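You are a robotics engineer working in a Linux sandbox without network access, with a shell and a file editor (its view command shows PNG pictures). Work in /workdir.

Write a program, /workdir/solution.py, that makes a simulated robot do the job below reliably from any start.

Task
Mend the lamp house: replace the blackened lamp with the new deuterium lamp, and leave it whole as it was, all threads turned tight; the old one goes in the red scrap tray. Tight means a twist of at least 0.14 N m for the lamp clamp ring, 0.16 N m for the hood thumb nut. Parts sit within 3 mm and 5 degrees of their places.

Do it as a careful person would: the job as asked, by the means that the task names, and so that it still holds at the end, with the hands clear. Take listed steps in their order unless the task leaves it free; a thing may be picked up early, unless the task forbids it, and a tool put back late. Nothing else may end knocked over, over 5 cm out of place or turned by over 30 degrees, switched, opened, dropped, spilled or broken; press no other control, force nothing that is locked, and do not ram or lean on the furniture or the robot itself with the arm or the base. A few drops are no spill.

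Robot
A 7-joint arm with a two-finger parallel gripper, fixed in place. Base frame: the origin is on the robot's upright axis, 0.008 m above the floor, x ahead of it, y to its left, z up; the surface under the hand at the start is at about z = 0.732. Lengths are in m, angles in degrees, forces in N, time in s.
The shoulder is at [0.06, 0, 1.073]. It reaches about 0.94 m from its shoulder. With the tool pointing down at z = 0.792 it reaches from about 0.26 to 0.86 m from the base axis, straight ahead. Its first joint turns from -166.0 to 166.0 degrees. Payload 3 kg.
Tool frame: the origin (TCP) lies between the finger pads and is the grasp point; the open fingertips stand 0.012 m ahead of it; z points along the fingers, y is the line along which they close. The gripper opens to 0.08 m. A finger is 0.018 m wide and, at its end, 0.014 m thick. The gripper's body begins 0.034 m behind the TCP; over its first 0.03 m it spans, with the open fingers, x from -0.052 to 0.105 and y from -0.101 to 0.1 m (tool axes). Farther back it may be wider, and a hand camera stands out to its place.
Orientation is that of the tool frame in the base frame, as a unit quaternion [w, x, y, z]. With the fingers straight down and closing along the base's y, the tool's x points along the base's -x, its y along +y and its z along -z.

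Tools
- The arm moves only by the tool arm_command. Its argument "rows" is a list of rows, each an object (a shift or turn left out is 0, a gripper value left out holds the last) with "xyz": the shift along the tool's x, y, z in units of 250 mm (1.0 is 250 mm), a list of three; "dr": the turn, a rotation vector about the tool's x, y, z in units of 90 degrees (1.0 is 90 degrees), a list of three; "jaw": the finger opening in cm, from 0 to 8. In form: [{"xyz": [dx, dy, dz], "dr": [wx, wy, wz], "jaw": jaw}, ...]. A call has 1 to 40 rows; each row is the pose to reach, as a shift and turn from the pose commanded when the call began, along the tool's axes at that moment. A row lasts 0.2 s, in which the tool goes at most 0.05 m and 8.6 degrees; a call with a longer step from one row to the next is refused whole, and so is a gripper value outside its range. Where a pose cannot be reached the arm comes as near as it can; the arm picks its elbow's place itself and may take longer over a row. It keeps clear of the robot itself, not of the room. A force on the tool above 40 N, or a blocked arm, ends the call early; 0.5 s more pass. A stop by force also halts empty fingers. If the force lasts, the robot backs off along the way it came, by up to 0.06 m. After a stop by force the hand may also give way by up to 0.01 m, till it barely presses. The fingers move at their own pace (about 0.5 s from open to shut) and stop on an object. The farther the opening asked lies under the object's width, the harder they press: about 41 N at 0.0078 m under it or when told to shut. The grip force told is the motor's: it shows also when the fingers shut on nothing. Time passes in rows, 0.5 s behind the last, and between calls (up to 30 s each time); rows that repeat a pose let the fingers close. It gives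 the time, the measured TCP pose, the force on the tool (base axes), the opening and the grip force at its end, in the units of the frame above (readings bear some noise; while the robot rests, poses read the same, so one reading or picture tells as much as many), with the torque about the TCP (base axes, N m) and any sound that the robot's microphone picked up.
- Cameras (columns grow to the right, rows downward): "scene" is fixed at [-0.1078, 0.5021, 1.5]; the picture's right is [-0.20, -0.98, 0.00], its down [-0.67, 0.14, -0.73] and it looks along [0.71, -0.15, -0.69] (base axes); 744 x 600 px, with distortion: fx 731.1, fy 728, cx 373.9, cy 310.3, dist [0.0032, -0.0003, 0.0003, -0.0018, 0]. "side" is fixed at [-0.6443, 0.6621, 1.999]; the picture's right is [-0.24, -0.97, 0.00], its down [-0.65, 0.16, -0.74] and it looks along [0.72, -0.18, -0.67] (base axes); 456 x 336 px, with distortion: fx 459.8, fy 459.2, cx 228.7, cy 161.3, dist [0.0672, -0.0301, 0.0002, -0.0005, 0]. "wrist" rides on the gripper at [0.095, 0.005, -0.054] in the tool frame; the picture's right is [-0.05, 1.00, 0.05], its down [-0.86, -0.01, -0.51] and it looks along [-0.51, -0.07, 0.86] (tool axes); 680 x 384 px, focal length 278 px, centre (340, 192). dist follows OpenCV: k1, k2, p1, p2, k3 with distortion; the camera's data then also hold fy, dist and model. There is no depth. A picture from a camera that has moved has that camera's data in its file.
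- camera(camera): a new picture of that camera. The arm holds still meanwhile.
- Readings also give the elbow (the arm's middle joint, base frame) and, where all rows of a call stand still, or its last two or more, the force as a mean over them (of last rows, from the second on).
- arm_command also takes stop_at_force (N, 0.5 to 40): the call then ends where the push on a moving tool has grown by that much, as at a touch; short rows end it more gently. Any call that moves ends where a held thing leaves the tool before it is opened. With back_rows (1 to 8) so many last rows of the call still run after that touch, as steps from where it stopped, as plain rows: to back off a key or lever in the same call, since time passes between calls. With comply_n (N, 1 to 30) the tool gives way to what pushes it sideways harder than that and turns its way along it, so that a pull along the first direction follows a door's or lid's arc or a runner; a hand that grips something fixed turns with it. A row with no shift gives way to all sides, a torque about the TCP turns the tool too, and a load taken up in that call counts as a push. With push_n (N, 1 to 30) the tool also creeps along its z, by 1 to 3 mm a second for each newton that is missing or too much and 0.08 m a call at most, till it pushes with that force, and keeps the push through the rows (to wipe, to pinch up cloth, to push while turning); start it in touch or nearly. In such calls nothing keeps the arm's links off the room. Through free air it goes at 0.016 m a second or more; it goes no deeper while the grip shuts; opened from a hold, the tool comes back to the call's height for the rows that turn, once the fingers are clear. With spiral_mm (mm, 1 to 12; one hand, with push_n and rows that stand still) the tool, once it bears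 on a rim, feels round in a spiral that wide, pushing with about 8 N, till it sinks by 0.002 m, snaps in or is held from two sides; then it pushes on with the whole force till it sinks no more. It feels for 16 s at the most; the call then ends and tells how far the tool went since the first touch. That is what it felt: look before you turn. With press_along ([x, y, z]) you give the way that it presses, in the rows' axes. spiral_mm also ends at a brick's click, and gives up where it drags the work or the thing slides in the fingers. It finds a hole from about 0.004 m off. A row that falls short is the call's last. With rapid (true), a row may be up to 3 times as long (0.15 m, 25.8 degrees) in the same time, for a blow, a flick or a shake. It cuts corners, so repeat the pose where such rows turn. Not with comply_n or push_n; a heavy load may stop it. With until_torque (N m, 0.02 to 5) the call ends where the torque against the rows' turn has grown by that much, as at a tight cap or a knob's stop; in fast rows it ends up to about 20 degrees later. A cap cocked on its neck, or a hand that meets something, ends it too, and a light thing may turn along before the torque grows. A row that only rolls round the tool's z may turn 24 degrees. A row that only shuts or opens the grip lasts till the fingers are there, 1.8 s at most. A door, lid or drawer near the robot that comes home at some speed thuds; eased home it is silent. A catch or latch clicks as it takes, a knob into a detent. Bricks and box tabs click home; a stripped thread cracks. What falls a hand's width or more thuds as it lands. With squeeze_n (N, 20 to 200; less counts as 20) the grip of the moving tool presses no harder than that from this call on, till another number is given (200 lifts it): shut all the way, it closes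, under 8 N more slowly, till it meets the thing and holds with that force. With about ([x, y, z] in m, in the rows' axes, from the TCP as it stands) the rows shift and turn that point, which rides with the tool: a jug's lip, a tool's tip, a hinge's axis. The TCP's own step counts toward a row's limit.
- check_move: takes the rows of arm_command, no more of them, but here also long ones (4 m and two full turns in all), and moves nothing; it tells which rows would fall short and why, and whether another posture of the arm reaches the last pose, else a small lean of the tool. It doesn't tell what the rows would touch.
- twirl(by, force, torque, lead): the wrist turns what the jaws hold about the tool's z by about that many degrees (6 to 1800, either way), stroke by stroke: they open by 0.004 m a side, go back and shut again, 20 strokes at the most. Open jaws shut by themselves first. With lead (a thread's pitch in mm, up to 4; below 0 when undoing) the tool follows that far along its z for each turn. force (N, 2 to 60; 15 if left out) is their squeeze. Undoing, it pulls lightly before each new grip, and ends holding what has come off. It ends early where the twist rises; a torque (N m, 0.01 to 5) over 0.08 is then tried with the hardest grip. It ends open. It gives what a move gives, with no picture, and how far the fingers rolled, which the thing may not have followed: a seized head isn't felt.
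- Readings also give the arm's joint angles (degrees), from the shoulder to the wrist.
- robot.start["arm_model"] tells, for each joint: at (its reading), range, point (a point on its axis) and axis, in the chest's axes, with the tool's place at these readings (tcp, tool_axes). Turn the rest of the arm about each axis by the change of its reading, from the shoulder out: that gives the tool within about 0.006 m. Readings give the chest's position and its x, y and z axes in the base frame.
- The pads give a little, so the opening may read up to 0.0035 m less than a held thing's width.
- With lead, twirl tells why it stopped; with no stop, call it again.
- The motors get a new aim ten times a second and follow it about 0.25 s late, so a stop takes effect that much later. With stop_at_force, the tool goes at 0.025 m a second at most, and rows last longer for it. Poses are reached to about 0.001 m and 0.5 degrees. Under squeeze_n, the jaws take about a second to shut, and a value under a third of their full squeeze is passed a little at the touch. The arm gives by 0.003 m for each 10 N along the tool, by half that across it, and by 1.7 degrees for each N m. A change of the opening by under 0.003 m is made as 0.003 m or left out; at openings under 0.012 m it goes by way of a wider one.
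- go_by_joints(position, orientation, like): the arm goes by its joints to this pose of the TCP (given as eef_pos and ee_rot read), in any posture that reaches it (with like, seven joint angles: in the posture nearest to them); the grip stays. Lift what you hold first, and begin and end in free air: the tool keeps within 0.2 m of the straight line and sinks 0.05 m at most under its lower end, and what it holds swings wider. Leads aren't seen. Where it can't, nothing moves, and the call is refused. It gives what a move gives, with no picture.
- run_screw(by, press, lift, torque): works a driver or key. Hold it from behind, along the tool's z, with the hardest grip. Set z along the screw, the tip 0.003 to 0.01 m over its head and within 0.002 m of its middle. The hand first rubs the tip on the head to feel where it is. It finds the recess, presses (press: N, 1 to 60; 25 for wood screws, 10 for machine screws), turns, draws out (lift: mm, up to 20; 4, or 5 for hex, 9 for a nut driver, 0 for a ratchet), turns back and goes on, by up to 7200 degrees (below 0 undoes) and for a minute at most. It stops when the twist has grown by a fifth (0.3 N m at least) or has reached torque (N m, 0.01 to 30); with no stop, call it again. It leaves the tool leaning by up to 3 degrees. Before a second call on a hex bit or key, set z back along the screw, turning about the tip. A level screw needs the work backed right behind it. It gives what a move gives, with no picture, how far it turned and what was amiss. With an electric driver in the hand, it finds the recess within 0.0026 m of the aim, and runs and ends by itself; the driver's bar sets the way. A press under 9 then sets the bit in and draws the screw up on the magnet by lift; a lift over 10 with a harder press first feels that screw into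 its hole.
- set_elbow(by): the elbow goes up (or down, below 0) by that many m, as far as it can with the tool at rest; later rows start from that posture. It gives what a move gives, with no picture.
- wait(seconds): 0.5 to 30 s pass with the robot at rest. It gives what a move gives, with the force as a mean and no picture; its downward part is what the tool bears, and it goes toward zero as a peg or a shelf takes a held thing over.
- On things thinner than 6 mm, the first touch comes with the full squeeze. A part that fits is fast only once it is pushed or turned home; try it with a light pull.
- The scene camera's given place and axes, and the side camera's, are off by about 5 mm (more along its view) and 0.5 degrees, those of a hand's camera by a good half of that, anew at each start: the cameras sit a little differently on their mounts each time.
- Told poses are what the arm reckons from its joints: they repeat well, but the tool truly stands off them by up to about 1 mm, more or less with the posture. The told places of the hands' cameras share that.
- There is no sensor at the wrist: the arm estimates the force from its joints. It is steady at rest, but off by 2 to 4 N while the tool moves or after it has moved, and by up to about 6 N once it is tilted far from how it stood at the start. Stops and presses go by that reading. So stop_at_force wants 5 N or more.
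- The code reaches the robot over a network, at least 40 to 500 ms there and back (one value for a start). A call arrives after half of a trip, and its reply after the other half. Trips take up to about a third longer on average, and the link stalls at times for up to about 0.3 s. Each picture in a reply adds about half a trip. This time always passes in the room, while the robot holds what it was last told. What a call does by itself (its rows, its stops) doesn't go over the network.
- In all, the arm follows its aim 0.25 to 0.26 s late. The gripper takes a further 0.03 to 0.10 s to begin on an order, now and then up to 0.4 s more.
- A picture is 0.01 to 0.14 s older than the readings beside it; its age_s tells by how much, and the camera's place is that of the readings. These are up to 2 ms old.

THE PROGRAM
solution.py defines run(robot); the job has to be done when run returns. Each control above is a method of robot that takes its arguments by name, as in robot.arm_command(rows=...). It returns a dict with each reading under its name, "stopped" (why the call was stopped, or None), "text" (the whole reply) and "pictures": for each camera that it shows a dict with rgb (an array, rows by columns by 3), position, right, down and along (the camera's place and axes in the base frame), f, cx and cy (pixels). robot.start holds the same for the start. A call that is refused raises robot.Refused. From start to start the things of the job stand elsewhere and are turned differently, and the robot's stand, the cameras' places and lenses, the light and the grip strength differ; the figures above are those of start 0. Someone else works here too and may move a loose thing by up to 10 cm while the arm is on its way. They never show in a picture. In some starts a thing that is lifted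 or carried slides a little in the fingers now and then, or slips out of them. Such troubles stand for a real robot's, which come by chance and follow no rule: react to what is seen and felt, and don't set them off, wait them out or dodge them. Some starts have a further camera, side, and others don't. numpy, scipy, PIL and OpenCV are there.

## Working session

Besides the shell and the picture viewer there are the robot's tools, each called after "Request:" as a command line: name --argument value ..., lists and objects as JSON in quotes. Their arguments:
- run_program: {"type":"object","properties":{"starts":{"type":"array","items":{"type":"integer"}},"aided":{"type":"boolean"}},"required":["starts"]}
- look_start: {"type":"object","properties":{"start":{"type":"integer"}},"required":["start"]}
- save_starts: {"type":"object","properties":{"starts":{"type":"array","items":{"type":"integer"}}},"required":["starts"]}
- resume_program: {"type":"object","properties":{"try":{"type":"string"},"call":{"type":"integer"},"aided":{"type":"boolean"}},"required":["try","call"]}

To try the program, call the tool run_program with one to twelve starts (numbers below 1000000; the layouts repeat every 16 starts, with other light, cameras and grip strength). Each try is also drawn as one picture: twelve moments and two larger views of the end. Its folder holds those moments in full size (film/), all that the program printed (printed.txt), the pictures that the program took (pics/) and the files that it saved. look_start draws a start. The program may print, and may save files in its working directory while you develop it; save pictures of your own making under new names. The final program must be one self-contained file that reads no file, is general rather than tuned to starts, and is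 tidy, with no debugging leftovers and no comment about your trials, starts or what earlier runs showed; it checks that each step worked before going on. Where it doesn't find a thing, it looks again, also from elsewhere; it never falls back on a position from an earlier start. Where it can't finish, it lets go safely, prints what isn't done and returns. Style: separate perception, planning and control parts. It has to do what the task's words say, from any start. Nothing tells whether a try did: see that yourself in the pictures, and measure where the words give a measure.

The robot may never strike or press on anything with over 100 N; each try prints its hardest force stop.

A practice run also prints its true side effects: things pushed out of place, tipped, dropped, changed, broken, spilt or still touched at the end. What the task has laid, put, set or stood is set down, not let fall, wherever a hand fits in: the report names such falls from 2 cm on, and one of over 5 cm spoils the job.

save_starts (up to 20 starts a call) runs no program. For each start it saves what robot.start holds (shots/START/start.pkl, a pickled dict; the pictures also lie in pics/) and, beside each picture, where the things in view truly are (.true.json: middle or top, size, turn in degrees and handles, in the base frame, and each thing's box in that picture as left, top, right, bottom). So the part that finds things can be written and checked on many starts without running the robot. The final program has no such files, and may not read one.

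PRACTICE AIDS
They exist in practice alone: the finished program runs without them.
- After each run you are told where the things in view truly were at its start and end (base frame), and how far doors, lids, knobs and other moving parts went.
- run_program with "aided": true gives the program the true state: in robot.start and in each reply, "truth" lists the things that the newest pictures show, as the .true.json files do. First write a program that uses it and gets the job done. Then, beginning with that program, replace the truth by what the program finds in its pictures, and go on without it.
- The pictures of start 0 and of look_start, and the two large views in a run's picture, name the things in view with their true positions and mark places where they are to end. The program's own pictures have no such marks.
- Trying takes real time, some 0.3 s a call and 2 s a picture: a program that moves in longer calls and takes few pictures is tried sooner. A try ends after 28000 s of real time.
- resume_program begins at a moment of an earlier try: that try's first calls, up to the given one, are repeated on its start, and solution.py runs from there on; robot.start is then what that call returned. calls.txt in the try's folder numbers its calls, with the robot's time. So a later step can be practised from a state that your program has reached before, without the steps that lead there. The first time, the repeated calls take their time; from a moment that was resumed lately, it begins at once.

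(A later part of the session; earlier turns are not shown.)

View /tmp/a.png

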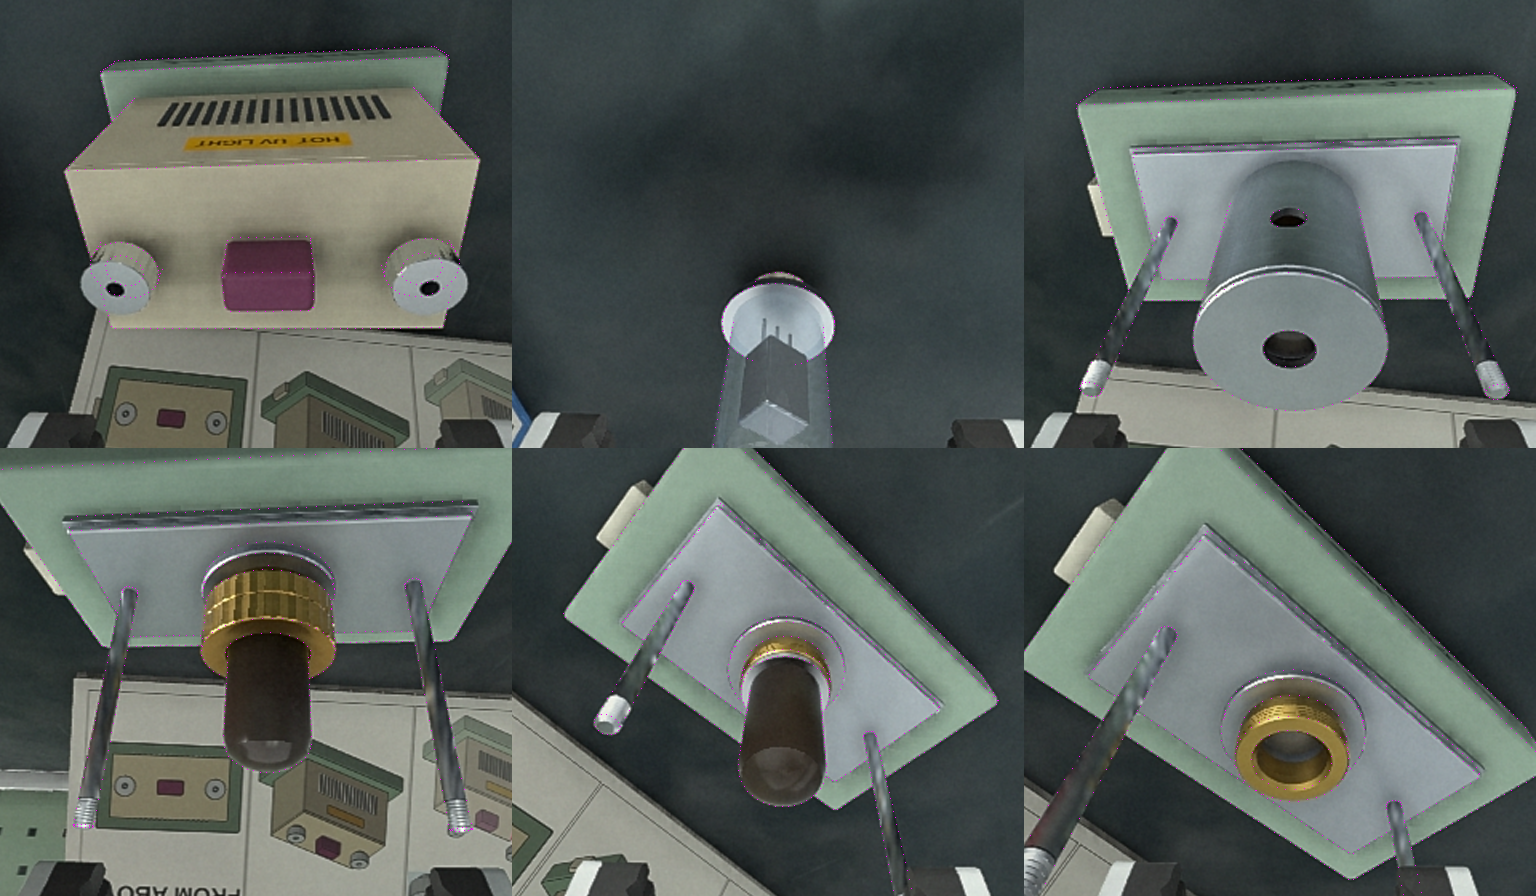

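```bash
cd /workdir && ls -la dev runs && cat dev/p0_head.py
```

```text
dev:
total 108
drwxr-xr-x 2 agent agent  4096 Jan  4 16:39 .
drwxr-xr-x 7 agent agent  4096 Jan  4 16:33 ..
-rw-r--r-- 1 agent agent  3990 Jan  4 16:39 dims.py
-rw-r--r-- 1 agent agent   665 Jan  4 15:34 e1.py
-rw-r--r-- 1 agent agent  1311 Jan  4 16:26 e10.py
-rw-r--r-- 1 agent agent  1313 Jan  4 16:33 e11.py
-rw-r--r-- 1 agent agent  1591 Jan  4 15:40 e2.py
-rw-r--r-- 1 agent agent  1358 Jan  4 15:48 e3.py
-rw-r--r-- 1 agent agent  1553 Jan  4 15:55 e4.py
-rw-r--r-- 1 agent agent  1210 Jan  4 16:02 e5.py
-rw-r--r-- 1 agent agent   479 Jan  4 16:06 e6.py
-rw-r--r-- 1 agent agent  1225 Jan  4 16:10 e7.py
-rw-r--r-- 1 agent agent   585 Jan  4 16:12 e8.py
-rw-r--r-- 1 agent agent   593 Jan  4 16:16 e9.py
-rw-r--r-- 1 agent agent  1235 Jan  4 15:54 hand.py
-rw-r--r-- 1 agent agent   717 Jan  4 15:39 mont.py
-rw-r--r-- 1 agent agent 10144 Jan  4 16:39 p0_head.py
-rw-r--r-- 1 agent agent 10265 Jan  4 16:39 p2_percept.py
-rw-r--r-- 1 agent agent   858 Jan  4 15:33 summ.py
-rw-r--r-- 1 agent agent   903 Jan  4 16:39 tools.py
-rw-r--r-- 1 agent agent  4664 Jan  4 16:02 xlib.py
-rw-r--r-- 1 agent agent  3899 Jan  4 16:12 ylib.py

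runs:
total 56
drwxr-xr-x 14 agent agent 4096 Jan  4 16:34 .
drwxr-xr-x  7 agent agent 4096 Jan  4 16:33 ..
drwxr-xr-x  4 agent agent 4096 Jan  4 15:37 003_start0
drwxr-xr-x  4 agent agent 4096 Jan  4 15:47 004_start0
drwxr-xr-x  4 agent agent 4096 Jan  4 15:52 005_start0
drwxr-xr-x  4 agent agent 4096 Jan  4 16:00 006_start0
drwxr-xr-x  4 agent agent 4096 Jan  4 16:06 007_start0
drwxr-xr-x  4 agent agent 4096 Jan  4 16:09 008_start0
drwxr-xr-x  4 agent agent 4096 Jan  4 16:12 009_start0
drwxr-xr-x  4 agent agent 4096 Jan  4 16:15 010_start0
drwxr-xr-x  4 agent agent 4096 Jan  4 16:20 011_start0
drwxr-xr-x  4 agent agent 4096 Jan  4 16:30 012_start0
drwxr-xr-x  4 agent agent 4096 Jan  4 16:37 013_start0
drwxr-xr-x  4 agent agent 4096 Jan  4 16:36 013_start6
"""Replace the blackened lamp of the lamp house with the new one.

The house is taken apart (thumb nuts, hood, heat shield, clamp ring), the lamps
are changed, and it is put together again in the order of its leaflet.

  perception  fits edge models of the parts to the pictures
  planning    chooses grasps, parking places and paths that are clear
  control     turns poses into rows for the arm, and works the threads
  job         the steps, each of them checked before the next

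Lengths are in m and angles in degrees.
"""
import copy
import itertools
from collections import namedtuple
from functools import cached_property

import cv2
import numpy as np
from scipy.spatial.transform import Rotation

# =============================================================================
# Geometry
# =============================================================================

UP = np.array([0.0, 0.0, 1.0])


def turn(axis, degrees):
    return Rotation.from_euler(axis, degrees, degrees=True).as_matrix()


def from_rotvec(degrees):
    return Rotation.from_rotvec(degrees, degrees=True).as_matrix()


def to_rotvec(matrix):
    return Rotation.from_matrix(matrix).as_rotvec(degrees=True)


def wrap(angle, period=360.0):
    return (angle + period / 2) % period - period / 2


def heading(vector):
    return float(np.degrees(np.arctan2(vector[1], vector[0])))


def length(vector):
    return float(np.linalg.norm(vector))


def at_height(point, z):
    return np.array([point[0], point[1], z])


class Pose:
    """A rigid placement: the origin p and the axes, as the columns of R."""

    def __init__(self, p=(0.0, 0.0, 0.0), R=np.eye(3)):
        self.p = np.array(p, float)
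        self.R = np.array(R, float)

    def __matmul__(self, other):
        return Pose(self.p + self.R @ other.p, self.R @ other.R)

    def inverse(self):
        return Pose(-self.R.T @ self.p, self.R.T)

    def apply(self, points):
        return np.asarray(points) @ self.R.T + self.p

    def local(self, points):
        return (np.asarray(points) - self.p) @ self.R

    def shifted(self, by):
        return Pose(self.p + by, self.R)

    @property
    def yaw(self):
        return heading(self.R[:, 0])

    @property
    def tilt(self):
        return float(np.degrees(np.arccos(np.clip(self.R[2, 2], -1, 1))))


def spread(low, high, spacing):
    """The middles of equal pieces of an interval, about `spacing` apart."""
    n = max(1, int(round((high - low) / spacing)))
    return low + (np.arange(n) + 0.5) * (high - low) / n


def circle(centre, a, b, spacing):
    """Points and tangents of the circle that the radius vectors a and b span."""
    t = spread(0, 2 * np.pi, min(spacing / length(a), 0.4))[:, None]
    return centre + np.cos(t) * a + np.sin(t) * b, (np.cos(t) * b - np.sin(t) * a) / length(a)


def slab(start, way, low, high):
    """The stretch of the lines start + t * way that lies between two planes."""
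    way = np.where(np.abs(way) < 1e-9, 1e-9, way)
    a, b = (low - start) / way, (high - start) / way
    return np.minimum(a, b), np.maximum(a, b)


class Box:
    """A block round the z axis. `weight` tells how far its edges are trusted."""

    def __init__(self, half_x, half_y, z0, z1, weight=1.0, x=0.0, y=0.0, opaque=True):
        self.centre = np.array([x, y, (z0 + z1) / 2])
        self.half = np.array([half_x, half_y, (z1 - z0) / 2])
        self.weight, self.opaque = weight, opaque

    def edges(self, eye, spacing):
        for axis in range(3):
            along = np.eye(3)[axis]
            t = spread(-self.half[axis], self.half[axis], spacing)[:, None]
            for signs in itertools.product((-1, 1), repeat=2):
                yield self.centre + np.insert(signs, axis, 0) * self.half + t * along, along + 0 * t

    def blocks(self, points, eye, grow):
        near, far = slab(points - self.centre, eye - points, -self.half - grow, self.half + grow)
        return np.maximum(near.max(1), 0) < np.minimum(far.min(1), 1)

    def distance(self, points):
        d = np.abs(points - self.centre) - self.half
        return np.linalg.norm(np.maximum(d, 0), axis=1) + np.minimum(d.max(1), 0)

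    def surface(self, spacing):
        ticks = [np.linspace(-h, h, int(2 * h / spacing) + 2) for h in self.half]
        faces = [np.stack(np.meshgrid(*[t[[0, -1]] if i == axis else t for i, t in enumerate(ticks)]), -1)
                 for axis in range(3)]
        return self.centre + np.vstack([face.reshape(-1, 3) for face in faces])


class Cylinder:
    """An upright cylinder. With `dome`, its top is rounded over that height."""

    def __init__(self, radius, z0, z1, weight=1.0, x=0.0, dome=0.0, opaque=True):
        self.radius, self.z0, self.z1, self.dome = radius, z0, z1, dome
        self.foot = np.array([x, 0.0, 0.0])
        self.weight, self.opaque = weight, opaque

    def edges(self, eye, spacing):
        r, shoulder = self.radius, self.z1 - self.dome
        for z in (self.z0,) if self.dome else (self.z0, self.z1):
            yield circle(self.foot + z * UP, np.array([r, 0, 0]), np.array([0, r, 0]), spacing)
        sight = eye - self.foot
        opening = np.arccos(min(1.0, r / max(length(sight[:2]), 1e-6)))
        z = spread(self.z0, shoulder, spacing)[:, None]
        if opening > 0:
            for angle in np.arctan2(sight[1], sight[0]) + np.array([-opening, opening]):
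                yield self.foot + r * np.array([np.cos(angle), np.sin(angle), 0]) + z * UP, UP + 0 * z
        if self.dome:
            squash = np.array([1.0, 1.0, self.dome / r])
            sight = (sight - shoulder * UP) / squash
            share = min(0.9, r * r / (sight @ sight))
            a, b = np.linalg.svd(sight[None])[2][1:] * r * np.sqrt(1 - share)
            points, tangents = circle(sight * share, a, b, spacing)
            upper = points[:, 2] > 0
            yield self.foot + shoulder * UP + points[upper] * squash, tangents[upper] * squash

    def blocks(self, points, eye, grow):
        start, way = points - self.foot, eye - points
        a = np.sum(way[:, :2] ** 2, 1) + 1e-12
        b = np.sum(start[:, :2] * way[:, :2], 1)
        root = np.sqrt(np.maximum(b * b - a * (np.sum(start[:, :2] ** 2, 1) - (self.radius + grow) ** 2), 0))
        near, far = slab(start[:, 2], way[:, 2], self.z0 - grow, self.z1 - self.dome + grow)
        return np.maximum(np.maximum(near, (-b - root) / a), 0) < np.minimum(np.minimum(far, (root - b) / a), 1)

    def distance(self, points):
        d = np.stack([np.linalg.norm((points - self.foot)[:, :2], axis=1) - self.radius,
                      np.maximum(self.z0 - points[:, 2], points[:, 2] - self.z1)], 1)
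        return np.linalg.norm(np.maximum(d, 0), axis=1) + np.minimum(d.max(1), 0)

    def surface(self, spacing):
        shoulder = self.z1 - self.dome
        rings = [(self.radius, z) for z in np.linspace(self.z0, shoulder, int((shoulder - self.z0) / spacing) + 2)]
        rings += [(r, shoulder + self.dome * np.sqrt(1 - (r / self.radius) ** 2))
                  for r in spread(0, self.radius, spacing)]
        return np.vstack([circle(self.foot + z * UP, np.array([r, 0, 0]), np.array([0, r, 0]), spacing)[0]
                          for r, z in rings])


class Hole:
    """The rim of a hole in a face that looks along `normal`."""

    def __init__(self, radius, centre, normal=UP, weight=1.0):
        self.centre, self.normal, self.weight = np.array(centre, float), np.array(normal, float), weight
        self.span = np.linalg.svd(self.normal[None])[2][1:] * radius

    def edges(self, eye, spacing):
        sight = eye - self.centre
        if sight @ self.normal > 0.25 * length(sight):
            yield circle(self.centre, *self.span, spacing)


class Shape:
    """The solids and holes of a thing at its nominal size, z up from its foot."""

    def __init__(self, solids, holes=(), spacing=0.003, grain=0.005):
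        self.solids, self.holes, self.spacing = list(solids), list(holes), spacing
        self.cloud = np.vstack([solid.surface(grain) for solid in solids])
        self.height = self.cloud[:, 2].max()
        self.radius = np.linalg.norm(self.cloud[:, :2], axis=1).max()

    def edges(self, eye):
        pieces = [(points, tangents, np.full(len(points), part.weight))
                  for part in self.solids + self.holes if part.weight
                  for points, tangents in part.edges(eye, self.spacing)]
        return [np.concatenate(column) for column in zip(*pieces)]

    def blocks(self, points, eye, grow):
        hidden = np.zeros(len(points), bool)
        for solid in self.solids:
            if solid.opaque or grow > 0:
                hidden |= solid.blocks(points, eye, grow)
        return hidden

    def distance(self, points):
        return np.min([solid.distance(points) for solid in self.solids], axis=0)


class Thing:
    """A shape at a place in the room."""

    def __init__(self, name, shape, pose, scale=1.0):
        self.name, self.shape, self.pose, self.scale = name, shape, pose, scale

    def at(self, pose):
        other = copy.copy(self)
        other.pose = pose
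        return other

    def nominal(self, points):
        return self.pose.local(points) / self.scale

    @property
    def height(self):
        return self.shape.height * self.scale

    @property
    def radius(self):
        return self.shape.radius * self.scale

    @property
    def middle(self):
        return self.pose.apply(UP * self.height / 2)

    @property
    def cloud(self):
        return self.pose.apply(self.shape.cloud * self.scale)

    def blocks(self, points, eye, grow):
        return self.shape.blocks(self.nominal(points), self.nominal(eye), grow)

    def distance(self, points):
        return self.shape.distance(self.nominal(points)) * self.scale

    def outline(self, eye):
        """Points, tangents and weights of the edges that it does not hide itself."""
        eye = self.nominal(eye)
        points, tangents, weights = self.shape.edges(eye)
        seen = ~self.shape.blocks(points, eye, -0.0002)
        return self.pose.apply(points[seen] * self.scale), tangents[seen] @ self.pose.R.T, weights[seen]
```

```bash
cd /workdir && cat dev/p2_percept.py && cat dev/tools.py && cat dev/ylib.py
```

```text
# =============================================================================
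# Perception
# =============================================================================

Edges = namedtuple("Edges", "points pixels normals weights share")


class View:
    """A picture with its camera. `hand` is the gripper as it stood then."""

    BINS = 8

    def __init__(self, picture, hand=None):
        self.rgb = np.asarray(picture["rgb"], np.uint8)
        self.size = np.array(self.rgb.shape[1::-1])
        self.focal = np.array([picture["f"], picture.get("fy", picture["f"])], float)
        self.centre = np.array([picture["cx"], picture["cy"]], float) - 0.5
        self.dist = np.array(picture["dist"], float) if picture.get("dist") is not None else np.zeros(5)
        axes = np.array([picture["right"], picture["down"], picture["along"]], float).T
        self.told = Pose(picture["position"], Rotation.from_matrix(axes).as_matrix())
        self.pose = self.told
        self.hand = hand
        self._responses = {}

    def mount(self, error):
        """Correct the camera's place by a shift and a turn in its own axes."""
        self.pose = self.told @ Pose(error[:3], from_rotvec(error[3:]))
        return self

    def project(self, points):
        local = self.pose.local(points)
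        xy = np.clip(local[..., :2] / np.maximum(local[..., 2:], 1e-3), -3, 3)
        if self.dist.any():
            k1, k2, p1, p2, k3 = self.dist
            x, y = xy[..., 0], xy[..., 1]
            r2 = np.minimum(x * x + y * y, 1.0)
            radial = 1 + r2 * (k1 + r2 * (k2 + r2 * k3))
            xy = np.stack([x * radial + 2 * p1 * x * y + p2 * (r2 + 2 * x * x),
                           y * radial + 2 * p2 * x * y + p1 * (r2 + 2 * y * y)], -1)
        return xy * self.focal + self.centre

    def on_plane(self, pixels, z):
        """Where the rays through these pixels meet the level plane at height z."""
        xy = ((np.asarray(pixels, float) - self.centre) / self.focal).reshape(-1, 1, 2)
        xy = cv2.undistortPoints(xy, np.eye(3), self.dist)[:, 0]
        rays = np.column_stack([xy, np.ones(len(xy))]) @ self.pose.R.T
        return self.pose.p + rays * (z - self.pose.p[2]) / np.minimum(rays[:, 2:], -1e-3)

    def shows(self, pixels, border=3):
        return np.all((pixels >= border) & (pixels <= self.size - 1 - border), axis=-1)

    def pixel_size(self, point):
        return max(self.pose.local(point)[2], 0.02) / self.focal[0]

    @staticmethod
    def sample(image, pixels):
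        pixels = pixels.astype(np.float32)
        return cv2.remap(image, pixels[..., 0], pixels[..., 1], cv2.INTER_LINEAR, borderMode=cv2.BORDER_REPLICATE)

    @cached_property
    def smooth(self):
        return cv2.GaussianBlur(self.rgb.astype(np.float32), (0, 0), 0.7)

    @cached_property
    def hsv(self):
        return cv2.cvtColor(cv2.GaussianBlur(self.smooth, (0, 0), 0.8) / 255, cv2.COLOR_RGB2HSV)

    @cached_property
    def tensor(self):
        """Per pixel: the colour gradient's xx, xy and yy, and the slope of a faint edge there."""
        gx = cv2.Sobel(self.smooth, cv2.CV_32F, 1, 0, scale=1 / 8)
        gy = cv2.Sobel(self.smooth, cv2.CV_32F, 0, 1, scale=1 / 8)
        xx, xy, yy = (gx * gx).mean(2), (gx * gy).mean(2), (gy * gy).mean(2)
        grain = np.sqrt(np.percentile(xx + yy, 35))
        return np.dstack([xx, xy, yy, 0.8 * grain + 0.012 * self.smooth.mean(2) + 0.2]).astype(np.float32)

    @staticmethod
    def slopes(tensor, nx, ny):
        """The slope across an edge with this normal, and how edge-like it is (0 to 1)."""
        xx, xy, yy, faint = np.moveaxis(tensor, -1, 0)
        across = np.maximum(xx * nx * nx + 2 * xy * nx * ny + yy * ny * ny, 0)
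        excess = np.maximum(np.sqrt(across) - 1.5 * np.sqrt(np.maximum(xx + yy - across, 0)), 0) / faint
        return np.sqrt(across), excess ** 2 / (1 + excess ** 2)

    def profiles(self, edges, offsets):
        pixels = edges.pixels[:, None] + offsets[None, :, None] * edges.normals[:, None]
        return self.slopes(self.sample(self.tensor, pixels), edges.normals[:, :1], edges.normals[:, 1:])

    def responses(self, reach):
        """For each direction: how edge-like the picture is within `reach` pixels."""
        if reach not in self._responses:
            kernel = np.ones((2 * reach + 1, 2 * reach + 1), np.uint8)
            calm = cv2.GaussianBlur(self.tensor, (0, 0), 0.8)
            self._responses[reach] = np.array([
                cv2.blur(cv2.dilate(self.slopes(calm, np.cos(a), np.sin(a))[1].astype(np.float32), kernel), (3, 3))
                for a in np.arange(self.BINS) * np.pi / self.BINS])
        return self._responses[reach]

    def edges(self, thing, others=None):
        """The thing's edges in this picture. With `others`, only those that are in plain view."""
        points, tangents, weights = thing.outline(self.pose.p)
        pixels = self.project(points)
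        along = self.project(points + 1e-4 * tangents) - pixels
        stretch = np.linalg.norm(along, axis=1) + 1e-9
        normals = along[:, ::-1] * [-1, 1] / stretch[:, None]
        weights = weights * np.minimum(stretch * self.pixel_size(thing.middle) / 1e-4, 1)
        seen = np.ones(len(points), bool)
        if others is not None:
            seen = self.shows(pixels)
            for other in others:
                if other.name != thing.name:
                    seen &= ~other.blocks(points, self.pose.p, 0.0008)
            if self.hand is not None:
                seen &= ~self.hand.blocks(points, self.pose.p, 0.001)
        return Edges(points[seen], pixels[seen], normals[seen], weights[seen],
                     weights[seen].sum() / (weights.sum() + 1e-9))

    def cover(self, things, grow=3):
        """A mask of the pixels that these things take up."""
        mask = np.zeros(self.rgb.shape[:2], np.uint8)
        for thing in things:
            for solid in thing.shape.solids:
                points = thing.pose.apply(solid.surface(0.02) * thing.scale)
                points = points[self.pose.local(points)[:, 2] > 0.01]
                if len(points):
                    cv2.fillConvexPoly(mask, cv2.convexHull(np.round(self.project(points)).astype(np.int32)), 1)
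        return cv2.dilate(mask, np.ones((2 * grow + 1, 2 * grow + 1), np.uint8)) > 0


def match(view, thing, others):
    """How well the picture bears out the thing's edges (0 to 1), and the share of them in view."""
    edges = view.edges(thing, others)
    if len(edges.points) < 8:
        return 0.0, 0.0
    found = view.profiles(edges, np.linspace(-1, 1, 5))[1].max(1)
    return float(np.average(found, weights=edges.weights + 1e-9)), edges.share


def nearest_edges(view, edges, reach):
    """Along each normal: the offset in pixels of the likeliest edge, and its strength."""
    step = 0.5
    offsets = np.arange(-reach, reach + step / 2, step)
    slope, strength = view.profiles(edges, offsets)
    slope = cv2.GaussianBlur(slope, (5, 1), 0.9)
    peak = np.zeros(slope.shape, bool)
    peak[:, 1:-1] = (slope[:, 1:-1] >= slope[:, :-2]) & (slope[:, 1:-1] > slope[:, 2:])
    merit = peak * strength * np.sqrt(slope) * np.exp(-0.5 * (offsets / (0.6 * reach)) ** 2)
    best = np.clip(merit.argmax(1), 1, len(offsets) - 2)
    rows = np.arange(len(best))
    before, top, after = slope[rows, best - 1], slope[rows, best], slope[rows, best + 1]
    between = np.clip(0.5 * (after - before) / np.maximum(2 * top - before - after, 1e-6), -1, 1)
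    return offsets[best] + step * between, (peak * strength)[rows, best]


def fit(views, things, freedoms, others=(), reaches=(5, 4, 3, 2, 2), axes=np.eye(3), scale=0.0, mount=None):
    """Move the things until their edges lie on those in the pictures.

    A freedom gives how far a thing may shift along and turn about `axes` (six
    standard deviations; 0 holds it). `scale` does that for their common size.
    With `mount`, the hand camera's mounting error is fitted too, and returned.
    """
    sigma = np.concatenate([*freedoms, [scale], MOUNT_ERROR if mount is not None else np.zeros(6)])
    total = np.zeros(len(sigma))
    if mount is not None:
        total[-6:] = mount / MOUNT_ERROR
    degree = np.pi / 180
    for reach in reaches:
        rows, offsets, weights = [], [], []
        for view, (k, thing) in itertools.product(views, enumerate(things)):
            edges = view.edges(thing, [*things, *others])
            if len(edges.points) < 6:
                continue
            offset, strength = nearest_edges(view, edges, reach)
            pull = np.stack([np.sum((view.project(edges.points + 1e-5 * e) - edges.pixels) * edges.normals, 1)
                             for e in np.eye(3)], 1) / 1e-5
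            row = np.zeros((len(offset), len(sigma)))
            row[:, 6 * k:6 * k + 3] = pull @ axes
            row[:, 6 * k + 3:6 * k + 6] = np.cross(edges.points - thing.middle, pull) @ axes * degree
            row[:, -7] = np.sum((edges.points - thing.pose.p) * pull, 1)
            row[:, -6:-3] = -pull @ view.pose.R
            row[:, -3:] = -np.cross(edges.points - view.pose.p, pull) @ view.pose.R * degree
            rows.append(row * sigma)
            offsets.append(offset)
            weights.append(strength * edges.weights)
        if not rows:
            break
        rows, offsets, weights = np.vstack(rows), np.concatenate(offsets), np.concatenate(weights)
        change = np.zeros(len(sigma))
        for tolerance in reach * np.array([1.0, 0.5, 0.3, 0.25]):
            trust = weights / (1 + ((offsets - rows @ change) / tolerance) ** 2)
            change = np.linalg.solve(rows.T @ (rows * trust[:, None]) + np.eye(len(sigma)),
                                     rows.T @ (trust * offsets) - total)
        total += change
        change *= sigma
        for k, thing in enumerate(things):
            shift, spin = axes @ change[6 * k:6 * k + 3], from_rotvec(axes @ change[6 * k + 3:6 * k + 6])
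            thing.pose = Pose(thing.middle + shift + spin @ (thing.pose.p - thing.middle), spin @ thing.pose.R)
            thing.scale *= 1 + change[-7]
        if mount is not None:
            mount = total[-6:] * MOUNT_ERROR
            for view in views:
                view.mount(mount)
    return mount


import json,glob,numpy as np,cv2,os,pickle
from PIL import Image
def loadpic(f):
    d=json.load(open(f[:-4]+'.json')); d['rgb']=np.array(Image.open(f).convert('RGB')); return d
def draw(view,things,others=(),S=2,crop=None,col=(255,0,255)):
    im=cv2.resize(view.rgb[...,::-1],None,fx=S,fy=S,interpolation=cv2.INTER_CUBIC).copy()
    for t in things:
        e=view.edges(t,list(things)+list(others))
        for u in (e.pixels+.5)*S-.5: cv2.circle(im,(int(round(u[0])),int(round(u[1]))),1 if S>=2 else 0,col,-1)
    if crop: im=im[int(crop[1]*S):int(crop[3]*S),int(crop[0]*S):int(crop[2]*S)]
    return im
def grid(ims,cols,out='/tmp/a.png'):
    h=max(i.shape[0] for i in ims); w=max(i.shape[1] for i in ims)
    W=np.zeros((h*((len(ims)+cols-1)//cols),w*cols,3),np.uint8)
    for k,i in enumerate(ims): W[(k//cols)*h:(k//cols)*h+i.shape[0],(k%cols)*w:(k%cols)*w+i.shape[1]]=i
    cv2.imwrite(out,W)
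import numpy as np, pickle
from scipy.spatial.transform import Rotation as Rot
DOWN=np.diag([-1.,1.,-1.]); Z=np.array([0,0,1.])
def Rz(a): return Rot.from_euler('z',a,degrees=True).as_matrix()
def Ry(a): return Rot.from_euler('y',a,degrees=True).as_matrix()
def down(psi): return Rz(psi)@DOWN
def q2R(q): return Rot.from_quat([q[1],q[2],q[3],q[0]]).as_matrix()
STD=('clock','eef_pos','ee_rot','wrist_force','moment','finger_gap','grip_force','joint angles','elbow','chest position','chest axes','mean force',"joints allow a turn about the tool's z of")
def f(v,n=1): return '['+' '.join(f'{a:.{n}f}' for a in v)+']'
class X:
    def __init__(s,robot):
        s.r=robot; s.n=0; s.P=np.array(robot.start['eef_pos']); s.Q=q2R(robot.start['ee_rot']); s.take(robot.start,'start')
    def take(s,o,tag=''):
        s.o=o; s.p=np.array(o['eef_pos']); s.R=q2R(o['ee_rot'])
        s.psi=np.degrees(np.arctan2(-s.R[1,0],-s.R[0,0]))
        extra=[l.split('; the commanded')[0][:230] for l in o['text'].split('\n') if l.split(':')[0] not in STD]
        if tag or extra: print(f"[{s.n}] {tag} t={o['clock']} p={f(s.p*1000)} e={f((s.p-s.P)*1000)} a={f(Rot.from_matrix(s.R@s.Q.T).as_rotvec(degrees=True))} psi={s.psi:.1f} F={f(o['wrist_force'])} Mz={o['moment'][2]} gap={o['finger_gap']} g={o['grip_force']}",*extra)
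        if o.get('truth'): s.tl=o['truth']
        s.n+=1
        return o
    def T(s,name): return [t for t in s.tl if name in t['name']]
    def send(s,way,tag='',**k):
        rows=[]
        for p,R,j in way:
            r={'xyz':(s.Q.T@(p-s.P)/0.25).tolist(),'dr':None}
            r['dr']=(np.array(R)/90).tolist() if np.ndim(R)==1 else (Rot.from_matrix(s.Q.T@R).as_rotvec(degrees=True)/90).tolist()
            if j is not None: r['jaw']=j*100
            rows.append(r)
        o=s.r.arm_command(rows=rows,**k)
        p,R,_=way[-1]; w=np.array(rows[-1]['dr'])*90
        if o['stopped'] or 'push_n' in k:
            d=p-s.P; m=np.array(o['eef_pos'])
            if 'spiral_mm' in k: s.P=m
            elif 'push_n' in k: s.P=p+s.Q[:,2]*(s.Q[:,2]@(m-p))
            elif np.linalg.norm(d)>1e-6: s.P=s.P+d*(d@(m-s.P))/(d@d)
            if np.linalg.norm(w)>1e-3:
                a=w/np.linalg.norm(w); s.Q=s.Q@Rot.from_rotvec(a*(a@Rot.from_matrix(s.Q.T@q2R(o['ee_rot'])).as_rotvec())).as_matrix()
        else: s.P=p; s.Q=s.Q@Rot.from_rotvec(w,degrees=True).as_matrix()
        return s.take(o,tag)
    def go(s,p=None,R=None,jaw=None,step=0.04,astep=8,hold=0,tag='',**k):
        p=s.P if p is None else np.array(p,float); R=s.Q if R is None else R
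        d=p-s.P; w=Rot.from_matrix(s.Q.T@R).as_rotvec(degrees=True)
        n=int(max(1,np.ceil(np.linalg.norm(d)/step),np.ceil(np.linalg.norm(w)/astep)))
        return s.send([(s.P+d*i/n,w*i/n,jaw) for i in list(range(1,n+1))+[n]*hold],tag,**k)
    def settle(s,p,R,n=2):
        for i in range(n):
            s.go(s.P+(p-s.p),R@s.R.T@s.Q); print('   settle err',f((s.p-p)*1000),f(Rot.from_matrix(s.R@R.T).as_rotvec(degrees=True)))
    def roll(s,a,step=24,pre=None,post=None,tag='roll',**k):
        n=int(np.ceil(abs(a)/step)); way=[(s.P,[0,0,0],pre)] if pre is not None else []
        way+=[(s.P,[0,0,a*i/n],None) for i in range(1,n+1)]
        if post is not None: way+=[way[-1],(s.P,[0,0,a],post)]
        return s.send(way,tag,**k)
    def jaw(s,j,tag='',**k): return s.send([(s.P,[0,0,0],j)],tag,**k)
    def cam(s,c='wrist'):
        o=s.r.camera(camera=c); s.n+=1
        if o.get('truth'): s.tl=o['truth']
        return o['pictures'][c]
    def show(s,name,c='wrist'):
        s.cam(c)
        for t in s.T(name): print('    ',t['name'],t['centre'],t['yaw'],t['tilt'],t['foot_top_z'])
    def strokes(s,A,n,gap,tag='strokes',**k):
        way=[]
        for i in range(n):
            way+=[(s.P,[0,0,a],j) for a,j in ((0,0),(A/2,None),(A,None),(A,None),(A,gap),(A/2,None),(0,None))]
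        return s.send(way,tag,**k)
```

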